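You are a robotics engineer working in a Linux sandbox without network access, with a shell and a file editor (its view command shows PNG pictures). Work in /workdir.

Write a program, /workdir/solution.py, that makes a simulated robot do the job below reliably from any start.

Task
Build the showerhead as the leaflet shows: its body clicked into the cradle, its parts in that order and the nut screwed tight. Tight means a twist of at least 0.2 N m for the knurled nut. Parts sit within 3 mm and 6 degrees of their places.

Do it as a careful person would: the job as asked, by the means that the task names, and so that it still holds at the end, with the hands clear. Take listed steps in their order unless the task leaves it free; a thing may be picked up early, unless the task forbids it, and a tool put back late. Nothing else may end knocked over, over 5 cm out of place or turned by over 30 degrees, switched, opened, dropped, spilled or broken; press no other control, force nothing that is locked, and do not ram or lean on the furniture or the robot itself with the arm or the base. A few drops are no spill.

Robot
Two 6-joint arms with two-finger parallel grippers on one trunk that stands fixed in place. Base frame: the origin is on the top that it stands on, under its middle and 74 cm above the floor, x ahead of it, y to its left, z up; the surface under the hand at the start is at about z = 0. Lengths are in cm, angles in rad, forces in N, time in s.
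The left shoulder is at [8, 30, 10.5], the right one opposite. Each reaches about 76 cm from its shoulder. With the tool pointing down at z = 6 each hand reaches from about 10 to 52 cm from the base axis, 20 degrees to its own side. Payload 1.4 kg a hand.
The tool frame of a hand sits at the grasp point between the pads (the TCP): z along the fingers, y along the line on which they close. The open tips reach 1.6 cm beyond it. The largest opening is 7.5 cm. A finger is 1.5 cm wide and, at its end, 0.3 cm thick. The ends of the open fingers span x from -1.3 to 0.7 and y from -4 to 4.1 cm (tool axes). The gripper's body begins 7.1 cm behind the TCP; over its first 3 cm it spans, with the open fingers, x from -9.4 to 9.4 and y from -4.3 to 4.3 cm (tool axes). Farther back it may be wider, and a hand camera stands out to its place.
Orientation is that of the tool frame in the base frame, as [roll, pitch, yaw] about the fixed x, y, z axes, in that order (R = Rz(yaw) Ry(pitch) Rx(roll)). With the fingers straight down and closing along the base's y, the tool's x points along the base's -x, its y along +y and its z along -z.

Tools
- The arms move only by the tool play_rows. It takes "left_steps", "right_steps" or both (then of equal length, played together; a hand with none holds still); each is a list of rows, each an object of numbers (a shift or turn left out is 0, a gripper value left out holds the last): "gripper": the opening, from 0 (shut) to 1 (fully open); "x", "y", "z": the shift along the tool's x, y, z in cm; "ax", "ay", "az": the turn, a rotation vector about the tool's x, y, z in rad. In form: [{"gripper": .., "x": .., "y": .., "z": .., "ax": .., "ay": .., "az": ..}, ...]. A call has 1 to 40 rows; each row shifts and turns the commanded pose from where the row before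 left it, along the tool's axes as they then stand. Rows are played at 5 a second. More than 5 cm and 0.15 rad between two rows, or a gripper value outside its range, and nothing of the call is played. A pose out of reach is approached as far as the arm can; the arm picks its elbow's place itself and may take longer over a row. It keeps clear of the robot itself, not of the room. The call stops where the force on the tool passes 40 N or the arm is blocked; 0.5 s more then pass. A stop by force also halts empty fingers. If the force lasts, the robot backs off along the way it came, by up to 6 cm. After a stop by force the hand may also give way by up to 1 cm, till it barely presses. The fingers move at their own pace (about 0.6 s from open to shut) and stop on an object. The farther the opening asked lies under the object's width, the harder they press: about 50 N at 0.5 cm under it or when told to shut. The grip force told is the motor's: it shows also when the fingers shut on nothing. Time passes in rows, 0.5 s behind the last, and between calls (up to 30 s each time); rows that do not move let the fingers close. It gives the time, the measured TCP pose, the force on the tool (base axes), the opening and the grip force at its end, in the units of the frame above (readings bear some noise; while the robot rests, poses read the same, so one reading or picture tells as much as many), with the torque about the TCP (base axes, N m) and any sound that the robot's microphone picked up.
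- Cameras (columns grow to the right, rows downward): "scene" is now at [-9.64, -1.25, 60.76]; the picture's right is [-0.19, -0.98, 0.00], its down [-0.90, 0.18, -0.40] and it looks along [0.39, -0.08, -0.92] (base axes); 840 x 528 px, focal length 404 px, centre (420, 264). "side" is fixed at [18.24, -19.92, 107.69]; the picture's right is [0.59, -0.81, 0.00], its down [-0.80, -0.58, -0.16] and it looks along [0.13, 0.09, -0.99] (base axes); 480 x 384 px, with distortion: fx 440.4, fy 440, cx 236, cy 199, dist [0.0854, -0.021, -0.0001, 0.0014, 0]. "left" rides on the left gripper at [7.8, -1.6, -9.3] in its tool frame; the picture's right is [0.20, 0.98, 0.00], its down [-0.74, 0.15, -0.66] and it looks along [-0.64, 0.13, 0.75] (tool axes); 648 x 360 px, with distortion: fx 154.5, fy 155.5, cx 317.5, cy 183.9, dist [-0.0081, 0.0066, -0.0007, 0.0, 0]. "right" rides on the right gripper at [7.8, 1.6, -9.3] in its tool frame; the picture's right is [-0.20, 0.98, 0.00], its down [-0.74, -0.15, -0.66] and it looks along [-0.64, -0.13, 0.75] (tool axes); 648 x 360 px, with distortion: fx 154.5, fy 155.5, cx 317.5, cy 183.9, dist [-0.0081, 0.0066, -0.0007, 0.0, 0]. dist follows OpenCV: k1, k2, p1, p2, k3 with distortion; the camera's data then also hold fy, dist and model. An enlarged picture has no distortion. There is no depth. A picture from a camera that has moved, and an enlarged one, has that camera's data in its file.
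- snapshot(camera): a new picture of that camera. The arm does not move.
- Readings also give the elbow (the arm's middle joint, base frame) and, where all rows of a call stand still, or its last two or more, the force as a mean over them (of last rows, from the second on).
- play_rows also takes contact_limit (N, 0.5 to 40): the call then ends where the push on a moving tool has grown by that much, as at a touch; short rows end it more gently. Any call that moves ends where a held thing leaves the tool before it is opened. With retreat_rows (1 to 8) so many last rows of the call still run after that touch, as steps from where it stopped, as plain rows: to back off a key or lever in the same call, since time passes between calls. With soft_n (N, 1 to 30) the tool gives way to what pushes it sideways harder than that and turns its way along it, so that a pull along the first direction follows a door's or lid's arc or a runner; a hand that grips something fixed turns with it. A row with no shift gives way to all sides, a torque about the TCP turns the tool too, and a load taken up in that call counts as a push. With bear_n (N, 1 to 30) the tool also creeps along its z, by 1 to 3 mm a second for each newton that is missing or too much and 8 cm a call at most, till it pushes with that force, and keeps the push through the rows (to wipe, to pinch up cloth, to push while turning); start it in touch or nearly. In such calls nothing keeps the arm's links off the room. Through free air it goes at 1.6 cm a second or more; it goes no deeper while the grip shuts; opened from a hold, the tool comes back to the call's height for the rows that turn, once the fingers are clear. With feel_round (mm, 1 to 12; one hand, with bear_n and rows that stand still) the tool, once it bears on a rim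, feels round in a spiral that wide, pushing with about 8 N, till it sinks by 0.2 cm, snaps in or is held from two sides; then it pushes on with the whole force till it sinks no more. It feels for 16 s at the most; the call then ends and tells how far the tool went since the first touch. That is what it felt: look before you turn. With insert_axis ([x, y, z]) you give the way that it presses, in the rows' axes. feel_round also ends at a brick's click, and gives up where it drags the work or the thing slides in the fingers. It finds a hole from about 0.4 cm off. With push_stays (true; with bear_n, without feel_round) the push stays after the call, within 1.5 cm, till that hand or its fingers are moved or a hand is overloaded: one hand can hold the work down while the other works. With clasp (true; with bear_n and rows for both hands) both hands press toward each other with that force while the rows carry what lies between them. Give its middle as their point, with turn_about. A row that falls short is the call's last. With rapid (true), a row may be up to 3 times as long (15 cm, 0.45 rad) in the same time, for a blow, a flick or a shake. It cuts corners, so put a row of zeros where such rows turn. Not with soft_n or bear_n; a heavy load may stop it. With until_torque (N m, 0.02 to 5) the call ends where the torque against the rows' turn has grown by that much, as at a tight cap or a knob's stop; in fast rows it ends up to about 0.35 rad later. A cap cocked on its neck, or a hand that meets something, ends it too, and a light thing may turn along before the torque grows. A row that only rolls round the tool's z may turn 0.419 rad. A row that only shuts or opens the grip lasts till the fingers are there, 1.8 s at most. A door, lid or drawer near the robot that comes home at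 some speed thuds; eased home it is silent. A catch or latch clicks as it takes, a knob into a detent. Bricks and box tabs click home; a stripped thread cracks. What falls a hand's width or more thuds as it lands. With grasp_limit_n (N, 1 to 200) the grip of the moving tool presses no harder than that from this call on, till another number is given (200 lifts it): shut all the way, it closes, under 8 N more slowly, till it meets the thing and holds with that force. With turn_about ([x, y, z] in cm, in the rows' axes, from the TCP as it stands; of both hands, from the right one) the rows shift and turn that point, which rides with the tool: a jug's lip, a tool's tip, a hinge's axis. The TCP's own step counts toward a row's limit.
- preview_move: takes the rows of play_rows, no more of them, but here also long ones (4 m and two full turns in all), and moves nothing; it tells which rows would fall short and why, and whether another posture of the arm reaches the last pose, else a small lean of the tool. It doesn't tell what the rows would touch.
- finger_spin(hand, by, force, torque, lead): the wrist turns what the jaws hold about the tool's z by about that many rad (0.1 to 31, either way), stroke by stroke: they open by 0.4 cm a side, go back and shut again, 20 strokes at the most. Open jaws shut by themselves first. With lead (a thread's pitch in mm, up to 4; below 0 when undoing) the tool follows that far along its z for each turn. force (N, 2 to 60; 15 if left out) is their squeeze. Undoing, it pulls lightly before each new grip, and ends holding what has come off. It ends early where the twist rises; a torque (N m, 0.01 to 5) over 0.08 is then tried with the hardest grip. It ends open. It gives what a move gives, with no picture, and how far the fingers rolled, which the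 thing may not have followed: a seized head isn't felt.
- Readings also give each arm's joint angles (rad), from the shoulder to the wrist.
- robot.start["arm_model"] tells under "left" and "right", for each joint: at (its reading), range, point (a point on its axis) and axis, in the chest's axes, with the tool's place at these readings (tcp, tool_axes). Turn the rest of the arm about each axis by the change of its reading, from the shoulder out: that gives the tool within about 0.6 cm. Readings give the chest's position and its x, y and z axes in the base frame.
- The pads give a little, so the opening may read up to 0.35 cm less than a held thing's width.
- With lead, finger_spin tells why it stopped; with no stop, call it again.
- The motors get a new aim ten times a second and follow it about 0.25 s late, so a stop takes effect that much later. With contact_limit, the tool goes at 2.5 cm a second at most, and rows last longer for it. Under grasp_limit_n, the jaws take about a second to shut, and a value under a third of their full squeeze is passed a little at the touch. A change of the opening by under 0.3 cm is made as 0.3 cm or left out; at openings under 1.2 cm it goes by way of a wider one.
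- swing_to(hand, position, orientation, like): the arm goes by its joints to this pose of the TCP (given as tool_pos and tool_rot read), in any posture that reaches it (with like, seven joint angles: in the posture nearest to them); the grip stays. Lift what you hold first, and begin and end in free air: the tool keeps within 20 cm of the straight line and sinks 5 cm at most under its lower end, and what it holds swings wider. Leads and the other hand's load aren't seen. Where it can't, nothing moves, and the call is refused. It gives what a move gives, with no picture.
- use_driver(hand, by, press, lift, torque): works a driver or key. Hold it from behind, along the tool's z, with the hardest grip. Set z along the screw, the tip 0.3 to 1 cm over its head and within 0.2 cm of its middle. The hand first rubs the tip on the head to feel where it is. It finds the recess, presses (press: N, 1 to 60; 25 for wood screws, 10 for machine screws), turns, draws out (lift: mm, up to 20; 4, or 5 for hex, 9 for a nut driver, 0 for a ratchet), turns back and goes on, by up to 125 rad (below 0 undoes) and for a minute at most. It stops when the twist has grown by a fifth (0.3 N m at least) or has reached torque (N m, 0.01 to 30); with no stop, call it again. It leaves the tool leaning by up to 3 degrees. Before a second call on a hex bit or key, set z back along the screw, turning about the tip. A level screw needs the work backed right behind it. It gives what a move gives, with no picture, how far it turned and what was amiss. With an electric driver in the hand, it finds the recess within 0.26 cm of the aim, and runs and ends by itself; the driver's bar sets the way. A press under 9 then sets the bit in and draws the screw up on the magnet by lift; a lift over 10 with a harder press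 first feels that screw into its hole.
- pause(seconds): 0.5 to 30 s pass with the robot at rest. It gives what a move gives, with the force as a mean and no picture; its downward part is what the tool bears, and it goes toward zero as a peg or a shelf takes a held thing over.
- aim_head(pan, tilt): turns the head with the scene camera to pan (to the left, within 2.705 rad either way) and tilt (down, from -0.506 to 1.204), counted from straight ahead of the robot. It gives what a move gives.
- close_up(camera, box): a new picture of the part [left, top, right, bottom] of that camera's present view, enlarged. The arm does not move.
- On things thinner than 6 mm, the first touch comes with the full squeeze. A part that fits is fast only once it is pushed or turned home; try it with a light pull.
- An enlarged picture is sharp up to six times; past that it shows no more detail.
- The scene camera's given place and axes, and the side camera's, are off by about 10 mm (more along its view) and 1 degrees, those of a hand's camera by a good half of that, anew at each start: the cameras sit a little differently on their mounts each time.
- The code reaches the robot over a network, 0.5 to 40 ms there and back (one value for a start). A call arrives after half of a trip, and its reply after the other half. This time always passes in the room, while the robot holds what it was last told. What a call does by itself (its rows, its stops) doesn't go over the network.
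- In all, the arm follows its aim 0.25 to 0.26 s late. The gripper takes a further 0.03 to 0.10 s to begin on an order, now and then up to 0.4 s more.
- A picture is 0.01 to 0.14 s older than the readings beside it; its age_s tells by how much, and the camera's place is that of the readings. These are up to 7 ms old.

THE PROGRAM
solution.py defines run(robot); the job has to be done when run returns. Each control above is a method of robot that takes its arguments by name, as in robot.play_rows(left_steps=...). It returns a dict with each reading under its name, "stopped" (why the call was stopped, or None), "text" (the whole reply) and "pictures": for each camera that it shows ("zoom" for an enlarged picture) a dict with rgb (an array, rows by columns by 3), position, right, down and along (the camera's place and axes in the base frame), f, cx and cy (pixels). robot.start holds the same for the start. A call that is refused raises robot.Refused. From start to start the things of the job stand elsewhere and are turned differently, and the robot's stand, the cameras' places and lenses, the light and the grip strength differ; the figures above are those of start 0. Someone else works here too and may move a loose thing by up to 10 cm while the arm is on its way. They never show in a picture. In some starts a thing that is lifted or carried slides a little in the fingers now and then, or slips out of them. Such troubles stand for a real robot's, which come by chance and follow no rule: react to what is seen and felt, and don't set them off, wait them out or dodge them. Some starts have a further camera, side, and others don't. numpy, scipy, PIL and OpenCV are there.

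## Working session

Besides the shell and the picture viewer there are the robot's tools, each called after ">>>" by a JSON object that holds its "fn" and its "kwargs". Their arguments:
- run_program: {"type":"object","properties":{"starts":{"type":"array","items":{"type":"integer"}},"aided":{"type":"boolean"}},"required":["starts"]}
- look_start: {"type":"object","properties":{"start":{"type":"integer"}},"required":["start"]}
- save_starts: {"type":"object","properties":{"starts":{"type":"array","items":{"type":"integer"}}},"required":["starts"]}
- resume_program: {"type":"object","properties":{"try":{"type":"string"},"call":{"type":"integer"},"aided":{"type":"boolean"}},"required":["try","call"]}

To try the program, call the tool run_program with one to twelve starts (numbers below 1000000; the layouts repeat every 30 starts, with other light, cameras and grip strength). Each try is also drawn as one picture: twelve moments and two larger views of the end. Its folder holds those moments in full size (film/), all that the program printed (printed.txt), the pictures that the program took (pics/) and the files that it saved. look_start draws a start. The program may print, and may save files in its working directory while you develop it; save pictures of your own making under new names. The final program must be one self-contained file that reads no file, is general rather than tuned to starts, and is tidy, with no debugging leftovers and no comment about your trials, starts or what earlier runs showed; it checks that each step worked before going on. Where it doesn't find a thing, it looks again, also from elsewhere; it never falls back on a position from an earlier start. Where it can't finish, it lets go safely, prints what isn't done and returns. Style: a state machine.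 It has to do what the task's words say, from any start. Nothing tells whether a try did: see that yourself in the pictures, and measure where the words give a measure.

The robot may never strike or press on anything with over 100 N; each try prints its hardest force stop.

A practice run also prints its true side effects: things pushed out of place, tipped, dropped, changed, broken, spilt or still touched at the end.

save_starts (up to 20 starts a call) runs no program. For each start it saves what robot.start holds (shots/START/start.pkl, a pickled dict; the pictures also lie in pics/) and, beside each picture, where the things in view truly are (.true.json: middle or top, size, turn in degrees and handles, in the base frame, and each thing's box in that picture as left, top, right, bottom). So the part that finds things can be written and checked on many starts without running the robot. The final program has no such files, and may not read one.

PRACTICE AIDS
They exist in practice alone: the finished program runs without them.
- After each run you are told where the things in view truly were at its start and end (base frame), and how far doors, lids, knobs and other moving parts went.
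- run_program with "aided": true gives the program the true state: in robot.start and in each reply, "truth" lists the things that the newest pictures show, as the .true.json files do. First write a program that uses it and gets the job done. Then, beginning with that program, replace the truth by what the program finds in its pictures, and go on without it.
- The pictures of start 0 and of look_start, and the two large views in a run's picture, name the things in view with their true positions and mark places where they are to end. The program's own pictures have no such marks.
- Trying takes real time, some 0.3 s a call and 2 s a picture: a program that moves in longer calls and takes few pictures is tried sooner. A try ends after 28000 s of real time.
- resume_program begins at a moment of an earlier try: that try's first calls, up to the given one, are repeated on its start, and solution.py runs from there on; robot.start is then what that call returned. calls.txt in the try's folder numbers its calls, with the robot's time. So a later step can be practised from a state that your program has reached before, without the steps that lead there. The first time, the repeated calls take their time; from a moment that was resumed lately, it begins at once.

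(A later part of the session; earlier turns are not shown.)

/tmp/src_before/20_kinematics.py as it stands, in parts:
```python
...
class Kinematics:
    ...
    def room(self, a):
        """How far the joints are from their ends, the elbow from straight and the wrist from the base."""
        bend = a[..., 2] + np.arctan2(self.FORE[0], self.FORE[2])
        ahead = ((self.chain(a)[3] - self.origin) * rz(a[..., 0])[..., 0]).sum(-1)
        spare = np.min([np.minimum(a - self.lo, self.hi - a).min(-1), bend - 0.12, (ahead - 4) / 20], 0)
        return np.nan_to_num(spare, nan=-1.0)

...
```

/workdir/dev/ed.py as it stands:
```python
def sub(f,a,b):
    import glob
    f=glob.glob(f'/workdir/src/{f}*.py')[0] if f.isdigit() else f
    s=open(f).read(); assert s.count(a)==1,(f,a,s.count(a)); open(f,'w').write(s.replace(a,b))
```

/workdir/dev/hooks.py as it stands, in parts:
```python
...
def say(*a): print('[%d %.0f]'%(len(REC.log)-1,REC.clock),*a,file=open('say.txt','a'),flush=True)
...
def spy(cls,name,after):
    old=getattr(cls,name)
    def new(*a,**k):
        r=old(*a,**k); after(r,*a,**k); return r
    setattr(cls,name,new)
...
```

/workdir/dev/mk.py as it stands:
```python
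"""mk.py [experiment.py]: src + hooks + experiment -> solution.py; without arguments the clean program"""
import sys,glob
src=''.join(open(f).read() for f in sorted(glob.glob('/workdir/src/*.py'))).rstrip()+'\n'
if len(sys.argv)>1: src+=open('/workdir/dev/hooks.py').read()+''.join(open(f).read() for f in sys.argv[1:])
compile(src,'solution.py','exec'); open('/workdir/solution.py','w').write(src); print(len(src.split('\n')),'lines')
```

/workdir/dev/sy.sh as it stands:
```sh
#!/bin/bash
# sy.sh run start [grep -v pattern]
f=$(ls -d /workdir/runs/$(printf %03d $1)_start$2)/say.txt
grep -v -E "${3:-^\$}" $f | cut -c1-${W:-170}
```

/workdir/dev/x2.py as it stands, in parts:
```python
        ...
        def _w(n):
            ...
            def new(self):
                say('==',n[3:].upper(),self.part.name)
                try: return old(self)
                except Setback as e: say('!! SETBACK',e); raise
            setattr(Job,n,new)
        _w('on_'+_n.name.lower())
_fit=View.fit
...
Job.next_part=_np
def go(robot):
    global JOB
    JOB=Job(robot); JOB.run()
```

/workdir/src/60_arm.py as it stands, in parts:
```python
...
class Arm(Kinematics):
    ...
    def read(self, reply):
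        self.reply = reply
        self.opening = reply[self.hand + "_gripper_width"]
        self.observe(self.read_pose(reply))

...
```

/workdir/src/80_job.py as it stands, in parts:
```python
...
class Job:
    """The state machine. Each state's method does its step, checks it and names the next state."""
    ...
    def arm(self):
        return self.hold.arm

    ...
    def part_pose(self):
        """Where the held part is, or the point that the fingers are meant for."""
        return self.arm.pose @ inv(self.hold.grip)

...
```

```bash
cd /workdir; W=200 dev/sy.sh 30 3
```

```text
[7 704] == LOCATE nut
[11 706]   examine scene nut 1.00 [ 13.8  -22.51  -0.02] err [ 0.2  -0.21 -0.02]
[11 706] == CHOOSE nut
[12 711]   aside right [-1.21  0.29 -0.15 -0.44 -0.01  0.  ]
[12 711]   hold left cost 6.0 tilt 0.60 [-1.31  1.01 -1.03 -0.23 -0.59 -1.14]
[12 711] == PICK nut
[13 712]   route left [(24, -18, 11), (14, -23, 7)]
[16 719]   examine left nut 0.90 [ 13.75 -22.53  -0.08] err [ 0.15 -0.23 -0.08]
[19 722]   examine left nut 0.81 [ 13.69 -22.57  -0.03] err [ 0.09 -0.27 -0.03]
[22 725] !! SETBACK the left arm fell short
[22 725] == RECOVER nut
[25 730]   route left [(42, 2, 15), (41, 45, 23)]
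[27 738]   aside left [ 0.41  0.31 -0.51 -0.2   0.   -0.01]
[27 738] == LOCATE nut
[31 739]   examine scene nut 0.98 [ 13.79 -22.5    0.02] err [ 0.19 -0.2   0.02]
[31 739] == CHOOSE nut
[32 742]   aside left [ 0.4   0.31 -0.5  -0.2  -0.   -0.  ]
[32 742]   hold right cost 7.0 tilt -0.30 [ 0.58 -0.14  0.7  -0.24  0.07 -0.21]
[32 742] == PICK nut
[33 743]   route right [(29, -40, 11), (14, -22, 6)]
[36 749]   examine right nut 1.00 [ 13.84 -22.48  -0.08] err [ 0.24 -0.18 -0.08]
[41 754]   examine right nut 0.99 [ 13.86 -22.48  -0.15] err [ 0.26 -0.18 -0.15]
[46 761]   settle left [0.1  0.07 0.05] 0.001
[50 763]   grip [0.93] w 2.67 in tool [-0.13 -0.06  2.28] lean 0.0 [ 13.86 -22.54  -0.18] err [ 0.26 -0.14 -0.18]
[52 765]   grip [0.93] w 2.67 in tool [-0.13 -0.06  2.28] lean 0.4 [ 14.05 -22.38   3.8 ] err [ 0.25 -0.08 -0.1 ]
[52 765] == SET_DOWN nut
[52 765]   route right [(12, -15, 8), (11, -14, 6)]
[58 780] == CHOOSE nut
[58 780]   hold right cost 1.7 tilt 0.15 [ 1.15 -0.34  0.73 -0.5  -0.06 -0.59]
[58 780] == PICK nut
[61 787]   examine right nut 1.00 [ 11.95 -13.78  -0.04] err [ 0.15 -0.08 -0.04]
[65 791]   examine right nut 0.97 [ 12.03 -13.73  -0.12] err [ 0.23 -0.03 -0.12]
[73 799]   grip [0.8] w 2.64 in tool [ 0.39 -0.07  2.24] lean 0.1 [ 12.1  -13.82  -0.14] err [ 0.2  -0.02 -0.14]
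[75 802]   grip [0.85] w 2.64 in tool [ 0.39 -0.07  2.24] lean 0.1 [ 12.   -13.78   3.84] err [ 0.2  -0.08 -0.16]
[75 802]   route right [(24, -9, 13), (26, -7, 12)]
[78 806]   grip [0.86] w 2.64 in tool [ 0.39 -0.07  2.24] lean 0.3 [26.01 -7.29  9.78] err [ 0.21 -0.09 -0.12] tilt 1
[79 806]   trueup 0.93 [-0.    0.05  0.02]
[82 808]   grip [0.85] w 2.64 in tool [ 0.39 -0.08  2.24] lean 0.5 [26.19 -7.14  8.76] err [ 0.19 -0.04 -0.04] tilt 1
[83 808]   trueup 0.88 [-0.    0.07  0.03]
[86 811]   grip [0.84] w 2.64 in tool [ 0.39 -0.08  2.24] lean 0.6 [26.2  -7.12  8.69] err [ 0.2  -0.02 -0.01] tilt 1
[87 811]   trueup 0.85 [-0.    0.07  0.04]
[96 820] offset 0.50 h 8.64 xy [0.51 0.05] true [26.1, -6.5, 9.4] [8.7, 10.2] 1 plate [26.0, -7.1, 6.5] w 2.64 tw 0.04 []
[98 822]  down h 8.10 xy [0.49 0.07] true [26.0, -6.6, 8.9] [8.2, 9.7] 0 plate [26.0, -7.1, 6.5] w 2.64 tw 0.09 []
[100 826]  turned h 8.09 xy [ 0.48 -0.11] true [26.2, -6.6, 8.9] [8.2, 9.7] 1 plate [26.0, -7.1, 6.5] w 2.64 tw 0.08 []
[101 829]   bear -5 h 8.84 xy [0.13 0.36] F [0.1, 0.3, -3.9] 
[102 829]  pulled h 8.84 xy [0.88 0.01] true [26.3, -6.2, 9.6] [8.9, 10.4] 2 plate [26.0, -7.1, 6.5] w 2.64 tw 0.02 []
[103 829]   grip [0.82] w 2.64 in tool [ 0.39 -0.07  2.24] lean 1.9 [26.41 -6.25  8.87] err [ 0.11 -0.05 -0.03] tilt 2
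[108 837] offset 0.35 h 8.66 xy [0.36 0.03] true [26.1, -6.7, 9.5] [8.8, 10.3] 1 plate [26.0, -7.1, 6.5] w 2.64 tw -0.05 []
[110 839]  down h 8.09 xy [ 0.3  -0.03] true [26.1, -6.8, 8.9] [8.1, 9.6] 1 plate [26.0, -7.1, 6.5] w 2.64 tw 0.03 []
[112 843]  turned h 7.95 xy [0.03 0.1 ] true [26.0, -7.0, 8.7] [8.0, 9.5] 0 plate [26.0, -7.1, 6.5] w 2.61 tw 0.09 []
[113 845]   bear -5 h 8.02 xy [-0.24 -0.24] F [-1.5, -1.8, -10.8] 
[114 845]  pulled h 8.02 xy [0.04 0.14] true [26.0, -7.0, 8.7] [8.0, 9.5] 0 plate [26.0, -7.1, 6.5] w 2.61 tw 0.08 []
[117 854]   bear -5 h 8.90 xy [-0.04 -0.24] F [1.2, 0.1, -4.0] 
[118 854]  undone h 8.90 xy [ 0.41 -0.24] true [26.3, -6.8, 9.7] [8.9, 10.4] 1 plate [26.0, -7.1, 6.5] w 2.61 tw 0.05 []
[119 854]   grip [0.86] w 2.61 in tool [ 0.39 -0.07  2.24] lean 1.1 [26.54 -6.78  8.95] err [0.24 0.02 0.05] tilt 1
[126 862] offset 0.22 h 8.65 xy [0.21 0.01] true [26.1, -6.8, 9.5] [8.7, 10.2] 2 plate [26.0, -7.1, 6.5] w 2.61 tw 0.06 []
[128 864]  down h 8.16 xy [0.14 0.04] true [26.0, -7.0, 8.9] [7.9, 9.9] 8 plate [26.0, -7.1, 6.5] w 2.61 tw -0.04 []
[130 868]  turned h 8.10 xy [0.06 0.02] true [26.0, -7.0, 8.8] [7.9, 9.8] 7 plate [26.0, -7.1, 6.5] w 2.61 tw 0.04 []
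[131 870]   bear -5 h 8.88 xy [-0.01  0.18] F [-0.2, 0.2, -3.7] 
[132 870]  pulled h 8.88 xy [0.38 0.08] true [26.0, -6.7, 9.6] [8.6, 10.6] 8 plate [26.0, -7.1, 6.5] w 2.61 tw -0.03 []
[133 870]   grip [0.6] w 2.61 in tool [ 0.39 -0.1   2.24] lean 1.3 [26.26 -6.74  8.9 ] err [ 0.26 -0.04  0.3 ] tilt 8
[137 877] offset -0.22 h 8.67 xy [-0.27 -0.02] true [26.0, -7.4, 9.5] [8.5, 10.4] 6 plate [26.0, -7.1, 6.5] w 2.61 tw -0.01 []
[139 879]  down h 8.06 xy [0.17 0.  ] true [26.0, -7.0, 8.7] [8.0, 9.5] 0 plate [26.0, -7.1, 6.5] w 2.58 tw -0.05 []
[141 883]  turned h 7.98 xy [-0.02 -0.08] true [26.0, -7.0, 8.7] [8.0, 9.4] 0 plate [26.0, -7.1, 6.5] w 2.58 tw 0.09 []
[142 885]   bear -5 h 8.08 xy [0.12 0.22] F [-0.7, -0.1, -11.3] 
[143 885]  pulled h 8.08 xy [ 0.03 -0.03] true [26.0, -7.0, 8.7] [8.0, 9.4] 0 plate [26.0, -7.1, 6.5] w 2.58 tw 0.02 []
[146 894]   bear -5 h 8.96 xy [ 0.27 -0.57] F [-0.2, -0.4, -3.8] 
[147 894]  undone h 8.96 xy [ 0.25 -0.42] true [26.4, -7.1, 9.7] [8.9, 10.4] 2 plate [26.0, -7.1, 6.5] w 2.58 tw -0.01 []
[148 894]   grip [0.81] w 2.58 in tool [ 0.39 -0.06  2.24] lean 1.9 [26.64 -6.97  9.03] err [0.24 0.13 0.13] tilt 2
[157 904] offset 0.00 h 8.66 xy [0.02 0.04] true [26.0, -7.1, 9.4] [8.6, 10.2] 1 plate [26.0, -7.1, 6.5] w 2.58 tw 0.06 []
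[159 906]  down h 8.05 xy [0.05 0.01] true [26.0, -7.0, 8.7] [8.0, 9.5] 0 plate [26.0, -7.1, 6.5] w 2.61 tw -0.04 []
[161 910]  turned h 8.01 xy [0.04 0.03] true [26.0, -7.0, 8.7] [8.0, 9.4] 0 plate [26.0, -7.1, 6.5] w 2.58 tw 0.09 []
[162 912]   bear -5 h 8.09 xy [-0.08  0.07] F [-0.5, -1.2, -11.5] 
[163 912]  pulled h 8.09 xy [0.04 0.1 ] true [26.0, -7.0, 8.7] [8.0, 9.4] 0 plate [26.0, -7.1, 6.5] w 2.58 tw 0.04 []
[166 921]   bear -5 h 8.88 xy [-0.01 -0.37] F [0.5, -1.1, -3.7] 
[167 921]  undone h 8.88 xy [ 0.14 -0.34] true [26.4, -7.1, 9.6] [8.8, 10.4] 2 plate [26.0, -7.1, 6.5] w 2.58 tw 0.02 []
[168 921]   grip [0.92] w 2.58 in tool [ 0.39 -0.06  2.24] lean 1.5 [26.59 -7.04  8.94] err [0.19 0.06 0.14] tilt 2
[168 921] wall 508 cpu 6
```

```bash
cd /workdir; python - <<'E'
import sys; sys.path.insert(0,'/workdir/dev')
from ed import sub
sub('dev/x2.py',"                except Setback as e: say('!! SETBACK',e); raise\n","                except Setback as e: say('!! SETBACK',e); raise\n                except Exception: say('!! ERROR',traceback.format_exc()); raise\n")
s=open('dev/x2.py').read()
s=s.replace("def go(robot):","""spy(Survey,'reach',lambda r,self,arm,a:r or say('  !! no reach',arm.hand,a))
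spy(Survey,'calibrate',lambda r,self,c:say('  calibrated',c.name,r,len(c.sightings)))
spy(Survey,'peer',lambda r,self,c,p,n:say('  !! peered',c.name,p.name,p in self.room.places))
spy(Job,'spindle_shows_through',lambda r,self,v:say('  through',r))
_rs=Job.regard_small
def _rs2(self,view,pads):
    P=self.part_pose()
    try: _rs(self,view,pads)
    finally: say('  probe',(VIEWS[-1]['fits'][-1][2]-P)[:3,3]@pads[:3,:3],self.first_look)
Job.regard_small=_rs2
def go(robot):""")
open('dev/x2.py','w').write(s)
E
python dev/mk.py dev/x2.py; python - <<'E'
import ast,builtins,sys
src=''.join(open(f).read() for f in sorted(__import__('glob').glob('/workdir/src/*.py')))
t=ast.parse(src); defined=set(dir(builtins)); used=set(); attrs=set(); defs=set()
for n in ast.walk(t):
    if isinstance(n,ast.Name): (used if isinstance(n.ctx,ast.Load) else defined).add(n.id)
    elif isinstance(n,(ast.FunctionDef,ast.ClassDef)): defined.add(n.name); defs.add(n.name)
    elif isinstance(n,ast.arg): defined.add(n.arg)
    elif isinstance(n,ast.alias): defined.add(n.asname or n.name)
    elif isinstance(n,ast.ExceptHandler) and n.name: defined.add(n.name)
    elif isinstance(n,ast.Attribute): attrs.add(n.attr)
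print('undefined',used-defined); print('unused',sorted(d for d in defined-used-attrs-set(dir(builtins)) if not d.startswith('on_')))
print([ (i+1,len(l)) for i,l in enumerate(src.split('\n')) if len(l)>120])
E
grep -n "def on_pick" -A36 src/80_job.py
```

```text
2157 lines
undefined set()
unused ['_', 'lean', 'to_reading']
[(1363, 122), (1591, 122)]
247:    def on_pick(self):
248-        part, hold, arm = self.part, self.hold, self.arm
249-        expected = self.room.places[part]
250-        arm.grip(open_for(part))
251-        self.go(hold.tool(lift_of(part)))
252-        sureness, seen = self.survey.examine(self.camera, part, expected)
253-        if sureness < 0.5:
254-            if not self.survey.relocate(self.camera, part, expected):
255-                raise Setback("the hand camera does not find it")
256-            return State.CHOOSE
257-        if part is BODY:
258-            sureness, aimed = self.survey.aim_handle(self.camera, seen, 0.5)
259-            seen = aimed if sureness > 0.75 else seen
260-        hold.place = seen if part is BODY else pose(hold.place[:3, :3], seen[:3, 3])
261-        arm.line(hold.tool(1.5))
262-        arm.settle(hold.tool(1.2), 0.15)
263-        sureness, seen = self.survey.examine(self.camera, part, hold.place)
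264-        if sureness > 0.5:
265-            hold.place = seen
266-        arm.line(hold.tool(), 0.4)
267-        arm.settle(hold.tool(), 0.08, 4)
268-        view = self.camera.look_round(hold.place, part.radius + 1.5, part.height)
269-        fit = view.fit(part, hold.place, (0.2, 0.2, 0.15, 0, 0, 0), 0.4)
270-        if fit.share > 0.55:
271-            hold.place = fit.pose
272-        self.room.places[part], self.first_look = hold.place, None
273-        arm.grip(part.width - 0.25 if part is SEAL else 0, part.squeeze)
274-        off_centre = apply(inv(arm.pose), hold.place[:3, 3])[1]
275-        hold.grip = inv(hold.place) @ arm.pose @ shift(y=off_centre)
276-        self.regard_grip()
277-        self.held = True
278-        arm.line(hold.tool(lift_of(part)), 0.6)
279-        self.regard_grip()
280-        del self.room.places[part]
281-        self.room.clutter = self.LOW_CLUTTER
282-        return self.fitting() if self.spot is None else State.SET_DOWN
283-
```

>>> {"fn": "run_program", "kwargs": {"starts": [60,46,54,56,43,44,34,36,40,41,47,49], "aided": true}}

```text
start 60: the program ran to its end; ended at 1387 s after 978 calls; force stops 0; side effects: none; picture: runs/031_start60/film.png
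truly, at the start (base frame, cm): mesh strainer middle [6.7, 13.9, 0.4], turned -21.0 degrees; pleated filter middle [14.6, -16.9, 0.5], turned 162.0 degrees; bead cartridge middle [45.4, -5.6, 0.5], turned 143.0 degrees; spray rotor middle [-8.8, -6.6, 0.4], turned -126.0 degrees; spindle seal middle [13.3, 5.4, 0.4], turned 75.0 degrees; spray plate middle [40.0, 7.5, 0.8], turned 65.0 degrees; showerhead body middle [49.1, -35.4, 3.5], turned -100.0 degrees; knurled nut middle [32.3, 13.0, 0.7], turned -42.0 degrees; showerhead leaflet middle [56.0, 17.1, 13.3], turned -44.0 degrees
truly, at the end (base frame, cm): mesh strainer middle [23.4, -0.8, 2.3], turned -43.0 degrees; pleated filter middle [23.3, -0.7, 3.2], turned -129.0 degrees; bead cartridge middle [23.3, -0.7, 4.2], turned 166.0 degrees; spray rotor middle [23.3, -0.6, 5.1], turned -149.0 degrees; spindle seal middle [23.3, -0.7, 5.9], turned 29.0 degrees; spray plate middle [23.3, -0.7, 6.5], turned 43.0 degrees; showerhead body middle [28.7, -6.1, 4.7], turned -45.0 degrees; knurled nut middle [23.3, -0.7, 8.0], turned -56.0 degrees; showerhead leaflet middle [56.0, 17.1, 13.3], turned -44.0 degrees
body, pick: the hand camera does not find it
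rotor, pick: the right arm fell short
rotor, pick: the right arm fell short
rotor, pick: swing_to was refused: it found no way there; nothing moved
rotor, pick: the right arm fell short
rotor, pick: the right arm fell short
seal, pick: stopped in row 4 (right hand): the held thing left the tool; the commanded pose is now the measured one
seal, pick: the hand camera does not find it
seal, pick: the fingers do not hold it
the showerhead is built

start 46: the program ran to its end; ended at 205 s after 206 calls; force stops 0; side effects: none; picture: runs/031_start46/film.png
truly, at the start (base frame, cm): mesh strainer middle [33.2, 8.1, 0.4], turned 131.0 degrees; pleated filter middle [1.9, -17.4, 0.5], turned 16.0 degrees; bead cartridge middle [31.6, -28.8, 0.5], turned 132.0 degrees; spray rotor middle [17.3, -19.2, 0.4], turned -67.0 degrees; spindle seal middle [22.3, 15.4, 0.4], turned 29.0 degrees; spray plate middle [46.9, -3.7, 0.8], turned -6.0 degrees; showerhead body middle [57.0, -37.4, 3.5], turned 44.0 degrees; knurled nut middle [29.2, 1.3, 0.7], turned -174.0 degrees; showerhead leaflet middle [56.3, 13.0, 13.3], turned -46.0 degrees
truly, at the end (base frame, cm): mesh strainer middle [33.2, 8.1, 0.4], turned 131.0 degrees; pleated filter middle [1.9, -17.4, 0.5], turned 16.0 degrees; bead cartridge middle [31.6, -28.8, 0.5], turned 132.0 degrees; spray rotor middle [17.3, -19.2, 0.4], turned -67.0 degrees; spindle seal middle [22.3, 15.4, 0.4], turned 29.0 degrees; spray plate middle [46.9, -3.7, 0.8], turned -6.0 degrees; showerhead body middle [57.0, -37.4, 3.5], turned 44.0 degrees; knurled nut middle [29.2, 1.3, 0.7], turned -174.0 degrees; showerhead leaflet middle [56.3, 13.0, 13.3], turned -46.0 degrees
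body, fetch: no arm can reach it
body, fetch: no arm can reach it
body, fetch: no arm can reach it
body, fetch: no arm can reach it
body, fetch: no arm can reach it
body, fetch: no arm can reach it
body, fetch: no arm can reach it
body, fetch: no arm can reach it
not done: body, strainer, filter, cartridge, rotor, seal, plate, nut

start 54: the program ran to its end; ended at 1141 s after 878 calls; force stops 0; side effects: none; picture: runs/031_start54/film.png
truly, at the start (base frame, cm): mesh strainer middle [25.5, 11.9, 0.4], turned -96.0 degrees; pleated filter middle [29.0, -23.4, 0.5], turned -85.0 degrees; bead cartridge middle [15.2, 3.4, 0.5], turned -147.0 degrees; spray rotor middle [8.5, -9.1, 0.4], turned -91.0 degrees; spindle seal middle [22.8, -16.8, 0.4], turned -98.0 degrees; spray plate middle [46.5, -6.2, 0.8], turned -142.0 degrees; showerhead body middle [67.9, -42.4, 3.5], turned -12.0 degrees; knurled nut middle [52.2, -16.4, 0.7], turned 49.0 degrees; showerhead leaflet middle [58.7, 8.3, 13.3], turned -46.0 degrees
truly, at the end (base frame, cm): mesh strainer middle [37.5, -14.8, 2.3], turned -142.0 degrees; pleated filter middle [37.5, -14.9, 3.2], turned -64.0 degrees; bead cartridge middle [37.5, -14.8, 4.2], turned 157.0 degrees; spray rotor middle [37.5, -14.8, 5.1], turned -68.0 degrees; spindle seal middle [37.5, -14.8, 6.0], turned -153.0 degrees; spray plate middle [37.4, -14.8, 6.5], turned -154.0 degrees; showerhead body middle [42.9, -20.3, 4.7], turned -45.0 degrees; knurled nut middle [37.5, -14.8, 8.0], turned 63.0 degrees; showerhead leaflet middle [58.7, 8.3, 13.3], turned -46.0 degrees
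body, pick: stopped in row 12 (right hand): the held thing left the tool; the commanded pose is now the measured one
rotor, pick: the right arm fell short
rotor, pick: the right arm fell short
the showerhead is built

start 56: the program ran to its end; ended at 1446 s after 1082 calls; force stops 0; side effects: none; picture: runs/031_start56/film.png
truly, at the start (base frame, cm): mesh strainer middle [22.6, -25.0, 0.4], turned -113.0 degrees; pleated filter middle [53.6, -26.4, 0.5], turned -72.0 degrees; bead cartridge middle [13.0, -2.4, 0.5], turned 3.0 degrees; spray rotor middle [23.2, -5.0, 0.4], turned -40.0 degrees; spindle seal middle [40.4, 11.6, 0.4], turned 96.0 degrees; spray plate middle [52.4, 6.0, 0.8], turned -141.0 degrees; showerhead body middle [75.2, -3.9, 3.5], turned 119.0 degrees; knurled nut middle [39.5, -23.2, 0.7], turned 135.0 degrees; showerhead leaflet middle [55.9, 24.6, 13.3], turned -1.0 degrees
truly, at the end (base frame, cm): mesh strainer middle [41.9, -9.0, 2.3], turned -57.0 degrees; pleated filter middle [41.9, -9.0, 3.2], turned -40.0 degrees; bead cartridge middle [41.9, -9.0, 4.2], turned -43.0 degrees; spray rotor middle [41.9, -9.0, 5.1], turned -62.0 degrees; spindle seal middle [42.0, -9.0, 5.9], turned 61.0 degrees; spray plate middle [42.0, -9.0, 6.5], turned -141.0 degrees; showerhead body middle [49.6, -9.0, 4.7], turned 0.0 degrees; knurled nut middle [42.0, -9.0, 8.0], turned -171.0 degrees; showerhead leaflet middle [55.9, 24.6, 13.3], turned -1.0 degrees
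body, seat: it did not click into the cradle
body, seat: it did not click into the cradle
body, seat: it did not click into the cradle
body, seat: it did not click into the cradle
the showerhead is built

start 43: the program ran to its end; ended at 1291 s after 1011 calls; force stops 0; side effects: none; picture: runs/031_start43/film.png
truly, at the start (base frame, cm): mesh strainer middle [18.4, -10.4, 0.4], turned 3.0 degrees; pleated filter middle [34.6, -30.0, 0.5], turned 70.0 degrees; bead cartridge middle [17.0, 13.3, 0.5], turned 168.0 degrees; spray rotor middle [51.2, -22.8, 0.4], turned 162.0 degrees; spindle seal middle [25.4, -11.1, 0.4], turned 158.0 degrees; spray plate middle [36.0, 1.8, 0.8], turned 168.0 degrees; showerhead body middle [78.7, -23.8, 3.5], turned -88.0 degrees; knurled nut middle [53.9, 2.7, 0.7], turned 42.0 degrees; showerhead leaflet middle [58.4, 28.0, 13.3], turned 1.0 degrees
truly, at the end (base frame, cm): mesh strainer middle [42.0, -9.0, 2.3], turned 12.0 degrees; bead cartridge middle [42.0, -9.0, 4.2], turned 123.0 degrees; spray rotor middle [42.0, -9.0, 5.1], turned -164.0 degrees; spindle seal middle [42.0, -9.0, 5.9], turned 159.0 degrees; spray plate middle [42.0, -9.0, 6.5], turned 168.0 degrees; showerhead body middle [49.6, -9.1, 4.7], turned 0.0 degrees; knurled nut middle [42.0, -9.0, 8.0], turned 46.0 degrees; showerhead leaflet middle [58.4, 28.0, 13.3], turned 1.0 degrees
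the showerhead is built

start 44: the program ran to its end; ended at 1113 s after 851 calls; force stops 0; side effects: none; picture: runs/031_start44/film.png
truly, at the start (base frame, cm): mesh strainer middle [9.4, 7.4, 0.4], turned 166.0 degrees; pleated filter middle [9.2, -7.2, 0.5], turned -59.0 degrees; bead cartridge middle [19.8, 16.5, 0.5], turned -141.0 degrees; spray rotor middle [18.3, -28.3, 0.4], turned -38.0 degrees; spindle seal middle [50.6, -22.2, 0.4], turned -148.0 degrees; spray plate middle [50.7, -36.3, 0.8], turned 177.0 degrees; showerhead body middle [26.2, -44.3, 3.5], turned 170.0 degrees; knurled nut middle [42.7, -9.2, 0.7], turned 73.0 degrees; showerhead leaflet middle [65.0, -8.4, 13.3], turned -91.0 degrees
truly, at the end (base frame, cm): mesh strainer middle [31.0, -11.9, 2.3], turned 122.0 degrees; pleated filter middle [31.0, -11.9, 3.2], turned -37.0 degrees; bead cartridge middle [31.0, -12.0, 4.2], turned -175.0 degrees; spray rotor middle [31.0, -12.0, 5.1], turned 52.0 degrees; spindle seal middle [31.0, -11.9, 6.0], turned -113.0 degrees; spray plate middle [30.9, -12.0, 6.5], turned -134.0 degrees; showerhead body middle [31.0, -19.6, 4.7], turned -90.0 degrees; knurled nut middle [31.0, -12.0, 8.0], turned 65.0 degrees
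filter, pick: the right arm fell short
filter, pick: the right arm fell short
the showerhead is built

start 34: the program ran to its end; ended at 1063 s after 815 calls; force stops 1, the hardest at 40 N; side effects: none; picture: runs/031_start34/film.png
truly, at the start (base frame, cm): mesh strainer middle [12.0, 13.4, 0.4], turned 139.0 degrees; pleated filter middle [16.9, -17.1, 0.5], turned 73.0 degrees; bead cartridge middle [26.1, 5.0, 0.5], turned -160.0 degrees; spray rotor middle [44.2, -8.9, 0.4], turned 15.0 degrees; spindle seal middle [47.6, -28.3, 0.4], turned -81.0 degrees; spray plate middle [45.0, -20.6, 0.8], turned -1.0 degrees; showerhead body middle [34.4, -50.6, 3.5], turned 112.0 degrees; knurled nut middle [34.9, 7.7, 0.7], turned -113.0 degrees; showerhead leaflet middle [65.1, -16.9, 13.3], turned -91.0 degrees
truly, at the end (base frame, cm): mesh strainer middle [31.0, -11.9, 2.3], turned 128.0 degrees; pleated filter middle [31.0, -12.0, 3.2], turned -5.0 degrees; bead cartridge middle [31.0, -12.0, 4.2], turned 167.0 degrees; spray rotor middle [31.0, -12.0, 5.1], turned 15.0 degrees; spray plate middle [31.0, -12.0, 6.5], turned 22.0 degrees; showerhead body middle [31.0, -19.6, 4.7], turned -90.0 degrees; knurled nut middle [31.0, -12.0, 8.0], turned -116.0 degrees
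strainer, press: stopped in row 5 (right hand): the force on the tool passed its limit at 40 N (the readings are from after the stop); the commanded pose is now the measured one
the showerhead is built

start 36: the program ran to its end; ended at 1070 s after 795 calls; force stops 0; side effects: none; picture: runs/031_start36/film.png
truly, at the start (base frame, cm): mesh strainer middle [38.7, 11.7, 0.4], turned 162.0 degrees; pleated filter middle [40.9, 28.8, 0.5], turned 157.0 degrees; bead cartridge middle [16.9, 3.6, 0.5], turned 81.0 degrees; spray rotor middle [18.0, 21.3, 0.4], turned -111.0 degrees; spindle seal middle [33.2, 25.1, 0.4], turned 57.0 degrees; spray plate middle [45.4, 0.4, 0.8], turned 16.0 degrees; showerhead body middle [42.3, -29.9, 3.5], turned 83.0 degrees; knurled nut middle [16.0, -20.7, 0.7], turned -134.0 degrees; showerhead leaflet middle [64.3, -12.1, 13.3], turned -88.0 degrees
truly, at the end (base frame, cm): mesh strainer middle [31.1, 3.0, 2.3], turned 105.0 degrees; pleated filter middle [31.0, 3.0, 3.2], turned 111.0 degrees; bead cartridge middle [31.0, 3.0, 4.2], turned 99.0 degrees; spray rotor middle [31.1, 3.0, 5.1], turned -179.0 degrees; spindle seal middle [31.0, 3.0, 5.9], turned 42.0 degrees; spray plate middle [31.1, 3.0, 6.5], turned 1.0 degrees; showerhead body middle [31.0, -4.6, 4.7], turned -90.0 degrees; knurled nut middle [31.0, 3.0, 8.0], turned -52.0 degrees
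seal, pick: stopped in row 4 (left hand): the held thing left the tool; the commanded pose is now the measured one
the showerhead is built

start 40: the program ran to its end; ended at 1057 s after 778 calls; force stops 0; side effects: none; picture: runs/031_start40/film.png
truly, at the start (base frame, cm): mesh strainer middle [11.7, 9.4, 0.4], turned -175.0 degrees; pleated filter middle [38.1, 31.5, 0.5], turned 163.0 degrees; bead cartridge middle [27.9, 28.0, 0.5], turned -64.0 degrees; spray rotor middle [28.0, 37.1, 0.4], turned -76.0 degrees; spindle seal middle [41.7, 25.1, 0.4], turned -149.0 degrees; spray plate middle [48.3, 13.2, 0.8], turned -14.0 degrees; showerhead body middle [34.0, -23.3, 3.5], turned -162.0 degrees; knurled nut middle [40.2, 4.4, 0.7], turned -146.0 degrees; showerhead leaflet middle [67.2, 8.1, 13.3], turned -85.0 degrees
truly, at the end (base frame, cm): mesh strainer middle [31.1, 8.0, 2.3], turned -164.0 degrees; pleated filter middle [31.0, 8.0, 3.2], turned 95.0 degrees; bead cartridge middle [31.0, 8.0, 4.2], turned -120.0 degrees; spray rotor middle [31.0, 8.0, 5.1], turned -144.0 degrees; spindle seal middle [31.0, 8.0, 5.9], turned 177.0 degrees; spray plate middle [31.1, 8.0, 6.5], turned -26.0 degrees; showerhead body middle [31.0, 0.4, 4.7], turned -90.0 degrees; knurled nut middle [31.0, 8.0, 8.0], turned -180.0 degrees
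the showerhead is built

start 41: the program ran to its end; ended at 1054 s after 1178 calls; force stops 0; side effects: none; picture: runs/031_start41/film.png
truly, at the start (base frame, cm): mesh strainer middle [49.6, 38.0, 0.4], turned 140.0 degrees; pleated filter middle [24.0, 29.1, 0.5], turned -158.0 degrees; bead cartridge middle [43.6, 24.0, 0.5], turned -11.0 degrees; spray rotor middle [19.6, 49.1, 0.4], turned 41.0 degrees; spindle seal middle [43.1, 17.7, 0.4], turned 76.0 degrees; spray plate middle [46.7, 1.9, 0.8], turned -164.0 degrees; showerhead body middle [22.6, -13.4, 3.5], turned 25.0 degrees; knurled nut middle [32.0, 38.6, 0.7], turned 26.0 degrees; showerhead leaflet middle [67.2, 5.7, 13.3], turned -88.0 degrees
truly, at the end (base frame, cm): mesh strainer middle [49.6, 38.0, 0.4], turned 140.0 degrees; pleated filter middle [24.0, 29.1, 0.5], turned -158.0 degrees; bead cartridge middle [43.6, 24.0, 0.5], turned -11.0 degrees; spray rotor middle [19.6, 49.1, 0.4], turned 41.0 degrees; spindle seal middle [43.1, 17.7, 0.4], turned 76.0 degrees; spray plate middle [46.7, 1.9, 0.8], turned -164.0 degrees; showerhead body middle [28.7, 10.7, 4.8], turned -107.0 degrees; knurled nut middle [32.0, 38.6, 0.7], turned 26.0 degrees
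body, seat: stopped in row 11 (left hand): the held thing left the tool; the commanded pose is now the measured one
body, locate: it is not in sight
body, pick: the hand camera does not find it
body, pick: the hand camera does not find it
body, pick: the hand camera does not find it
body, pick: the hand camera does not find it
body, pick: the hand camera does not find it
body, locate: it is not in sight
not done: body, strainer, filter, cartridge, rotor, seal, plate, nut

start 47: the program ran to its end; ended at 1115 s after 889 calls; force stops 0; side effects: none; picture: runs/031_start47/film.png
truly, at the start (base frame, cm): mesh strainer middle [16.8, 58.8, 0.4], turned 161.0 degrees; pleated filter middle [18.0, 20.5, 0.5], turned 109.0 degrees; bead cartridge middle [48.5, 19.1, 0.5], turned -111.0 degrees; spray rotor middle [31.4, 59.0, 0.4], turned 114.0 degrees; spindle seal middle [12.4, 48.1, 0.4], turned -117.0 degrees; spray plate middle [37.0, 45.3, 0.8], turned -152.0 degrees; showerhead body middle [31.3, -8.8, 3.5], turned 153.0 degrees; knurled nut middle [24.0, 4.9, 0.7], turned 108.0 degrees; showerhead leaflet middle [66.6, 26.7, 13.3], turned -93.0 degrees
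truly, at the end (base frame, cm): mesh strainer middle [31.0, 28.0, 2.3], turned 94.0 degrees; pleated filter middle [30.9, 28.0, 3.2], turned 131.0 degrees; bead cartridge middle [31.0, 28.0, 4.2], turned -101.0 degrees; spray rotor middle [31.1, 28.0, 5.1], turned 69.0 degrees; spindle seal middle [31.0, 28.0, 5.9], turned 140.0 degrees; spray plate middle [30.9, 28.0, 6.5], turned -175.0 degrees; showerhead body middle [31.0, 20.4, 4.7], turned -90.0 degrees; knurled nut middle [31.0, 28.0, 8.0], turned -176.0 degrees
the showerhead is built

start 49: the program ran to its end; ended at 1049 s after 778 calls; force stops 0; side effects: none; picture: runs/031_start49/film.png
truly, at the start (base frame, cm): mesh strainer middle [41.3, 27.2, 0.4], turned 81.0 degrees; pleated filter middle [19.1, 9.3, 0.5], turned 61.0 degrees; bead cartridge middle [4.2, 12.0, 0.5], turned 70.0 degrees; spray rotor middle [25.2, 27.7, 0.4], turned -137.0 degrees; spindle seal middle [21.2, 1.0, 0.4], turned -128.0 degrees; spray plate middle [43.4, -11.6, 0.8], turned -98.0 degrees; showerhead body middle [35.4, -37.8, 3.5], turned 174.0 degrees; knurled nut middle [45.8, 6.6, 0.7], turned 65.0 degrees; showerhead leaflet middle [64.4, 2.9, 13.3], turned -101.0 degrees
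truly, at the end (base frame, cm): mesh strainer middle [31.0, -2.0, 2.3], turned 36.0 degrees; pleated filter middle [31.0, -2.1, 3.2], turned 39.0 degrees; bead cartridge middle [31.0, -2.0, 4.2], turned 85.0 degrees; spray rotor middle [31.0, -2.0, 5.1], turned 143.0 degrees; spray plate middle [31.0, -2.0, 6.5], turned -76.0 degrees; showerhead body middle [31.0, -9.6, 4.7], turned -90.0 degrees; knurled nut middle [31.0, -2.0, 8.0], turned 78.0 degrees
the showerhead is built
```

```bash
cd /workdir; W=150 dev/sy.sh 31 46 'mesh|examine' | head -40; echo; grep -A22 -m1 "== PICK body" runs/031_start41/say.txt | cut -c1-170
```

```text
[0 0] == SURVEY body
[11 10]   sight scene 0.96 (array([-1.13, -1.07, -0.2 ]), array([0.13, 0.84, 0.81]))
[14 12]   sight scene 0.92 (array([-0.95, -1.99, -0.26]), array([-0.51,  0.65,  0.83]))
[17 14]   sight scene 0.92 (array([-0.63, -0.29, -0.59]), array([0.53, 0.68, 0.75]))
[20 16]   sight scene 0.92 (array([-1.46, -1.37,  0.03]), array([-0.  ,  0.97,  0.73]))
[23 17]   sight scene 0.97 (array([-1.15, -0.28, -0.37]), array([0.55, 0.79, 0.74]))
[23 17] head seat [-0.23 -0.49 -0.73] [-0.68  0.45  0.87] cradle [ 46.96 -24.08] 134.9
[35 30] == CALIBRATE body
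[37 32]   route left [(28, 33, 13), (34, 42, 14)]
[39 36]   aside left [ 0.39 -0.01  0.21 -0.5   0.01  0.01]
[42 42]   aside right [-1.4   0.32 -0.54 -0.19 -0.   -0.01]
[68 47]   handle scene 1.00 [ 51.73 -42.75   0.01] err [ 0.19 -0.07  0.01] yaw 0.3
[100 59]   aside left [ 0.4 -0.   0.2 -0.5  0.   0. ]
[101 60]   aside right [-1.4   0.31 -0.51 -0.19  0.   -0.01]
[101 60]   route left [(43, 32, 39), (32, -23, 15)]
[105 71]   sight left 0.92 (array([-0.48, -1.03,  0.66]), array([-2.14, -1.72,  2.58]))
[105 71]   route left [(28, -11, 13), (30, -7, 11)]
[109 78]   sight left 0.79 (array([ 0.78, -0.71,  0.84]), array([ 1.05,  0.05, -0.1 ]))
[109 78]   route left [(35, -7, 13), (43, -11, 18)]
[113 83]   sight left 0.67 (array([ 0.02,  0.34, -0.04]), array([ 0.7 , -0.33,  0.53]))
[113 83]   route left [(39, -7, 14), (39, -10, 12)]
[117 92]   sight left 0.81 (array([ 0.04, -0.21, -0.02]), array([-0.15, -0.04, -0.03]))
[117 92]   route left [(37, -5, 16), (33, -10, 13)]
[121 100]   sight left 0.64 (array([-0.18, -0.18,  0.04]), array([0.44, 0.02, 0.23]))
[121 100]   route left [(34, -11, 20), (31, -25, 13)]
[125 109]   sight left 0.89 (array([-0.01, -0.16, -0.06]), array([ 0.12, -0.22, -0.04]))
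[125 109]   route left [(34, -15, 14), (41, -9, 14)]
[129 119]   sight left 0.42 (array([ 0.45, -0.01, -0.04]), array([ 0.07,  0.81, -0.56]))
[132 122]   sight left 0.68 (array([0.01, 0.1 , 0.05]), array([0.33, 0.1 , 0.11]))
[132 122]   route left [(35, -13, 15), (35, -14, 13)]
[136 130]   sight left 0.71 (array([-0.02, -0.09, -0.09]), array([0.2 , 0.22, 0.22]))
[136 130]   route left [(35, -12, 15), (41, -7, 14)]
[140 138]   sight left 0.65 (array([ 0.01,  0.04, -0.05]), array([ 0.15, -0.02,  0.11]))
[140 138]   calib left [2.8 2.4 1.9 1.1 2.5 1.1 1.2 2.  0.9] [ 1.6  0.5 -0.   0.3 -0.5 -0.  -0.   0.6 -0.1  0.8 -0.7 -1.4 -1.2 -0.8  1.2 -1.4 -0.4  0.
[140 138]   route left [(42, 26, 31), (38, 37, 33)]
[142 145]   aside left [ 0.2  -0.01 -0.5  -0.22 -0.   -0.  ]
[142 145]   calibrated left True 9
[145 151]   sight right 0.35 (array([ 1.42, -0.97,  0.22]), array([-3.6 ,  0.44,  1.05]))
[148 158]   sight right 0.08 (array([-0.14, -0.46, -1.81]), array([0.59, 0.27, 5.28]))
[151 164]   sight right 0.09 (array([ 2.58, -0.22, -2.51]), array([1.59, 1.41, 2.54]))

[134 193] == PICK body
[138 211]   examine left body 0.73 [ 15.65 -16.63   0.12] err [-0.06 -0.02  0.12] yaw -0.2
[139 211]   handle left 0.73 [ 15.65 -16.63   0.12] err [-0.06 -0.02  0.12] yaw 0.1
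[143 216]   examine left body 0.66 [ 15.59 -16.55   0.11] err [-0.12  0.06  0.11] yaw -0.2
[148 222]   settle left [0.02 0.08 0.06] 0.007
[152 224]   grip [0.73 0.8  0.82 0.8 ] w 0.9 in tool [-1.19  0.    5.26] lean 0.0 [ 15.56 -16.45   0.25] err [-0.09 -0.06  0.35] yaw 0.9
[154 227]   grip [0.84 0.81 0.79 0.83] w 0.9 in tool [-1.19  0.01  5.22] lean 0.9 [ 15.33 -16.31   5.17] err [-0.23 -0.01  0.37] yaw 0.8 tilt 1
[154 227] == SEAT body
[154 227]   route left [(14, -17, 11), (7, -13, 14), (25, 3, 14), (26, 14, 12), (31, 18, 11)]
[160 247] !! SETBACK stopped in row 11 (left hand): the held thing left the tool; the commanded pose is now the measured one
[160 247] == RECOVER body
[164 257]   aside left [ 2.41  0.29 -0.48 -0.21  0.    0.  ]
[164 257] == LOCATE body
[168 258]   examine scene body 0.52 [32.01 18.44 -0.05] err [ 1.08  0.47 -1.35] yaw 107.0
[217 294]   aside left [-0.01  0.29 -0.49 -0.21  0.    0.01]
[218 299]   aside right [-2.18  0.29 -0.49 -0.22 -0.01  0.  ]
[225 302]   examine scene body 0.50 [31.92 18.42 -0.03] err [ 1.    0.45 -1.33] yaw 107.0
[250 320]   aside left [ 0.6   0.3  -0.51 -0.2   0.01  0.  ]
[251 320]   aside right [-2.18  0.3  -0.49 -0.21 -0.01  0.  ]
[255 322]   examine scene body 0.52 [32.08 18.35 -0.05] err [ 1.16  0.38 -1.35] yaw 107.0
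[259 324]   examine scene body 0.51 [31.93 18.48 -0.05] err [ 1.    0.51 -1.35] yaw 107.0
[284 338]   examine scene body 0.53 [31.92 18.39 -0.05] err [ 1.    0.43 -1.35] yaw 107.0
[285 342]   aside left [ 2.21  0.31 -0.51 -0.19  0.   -0.01]
```

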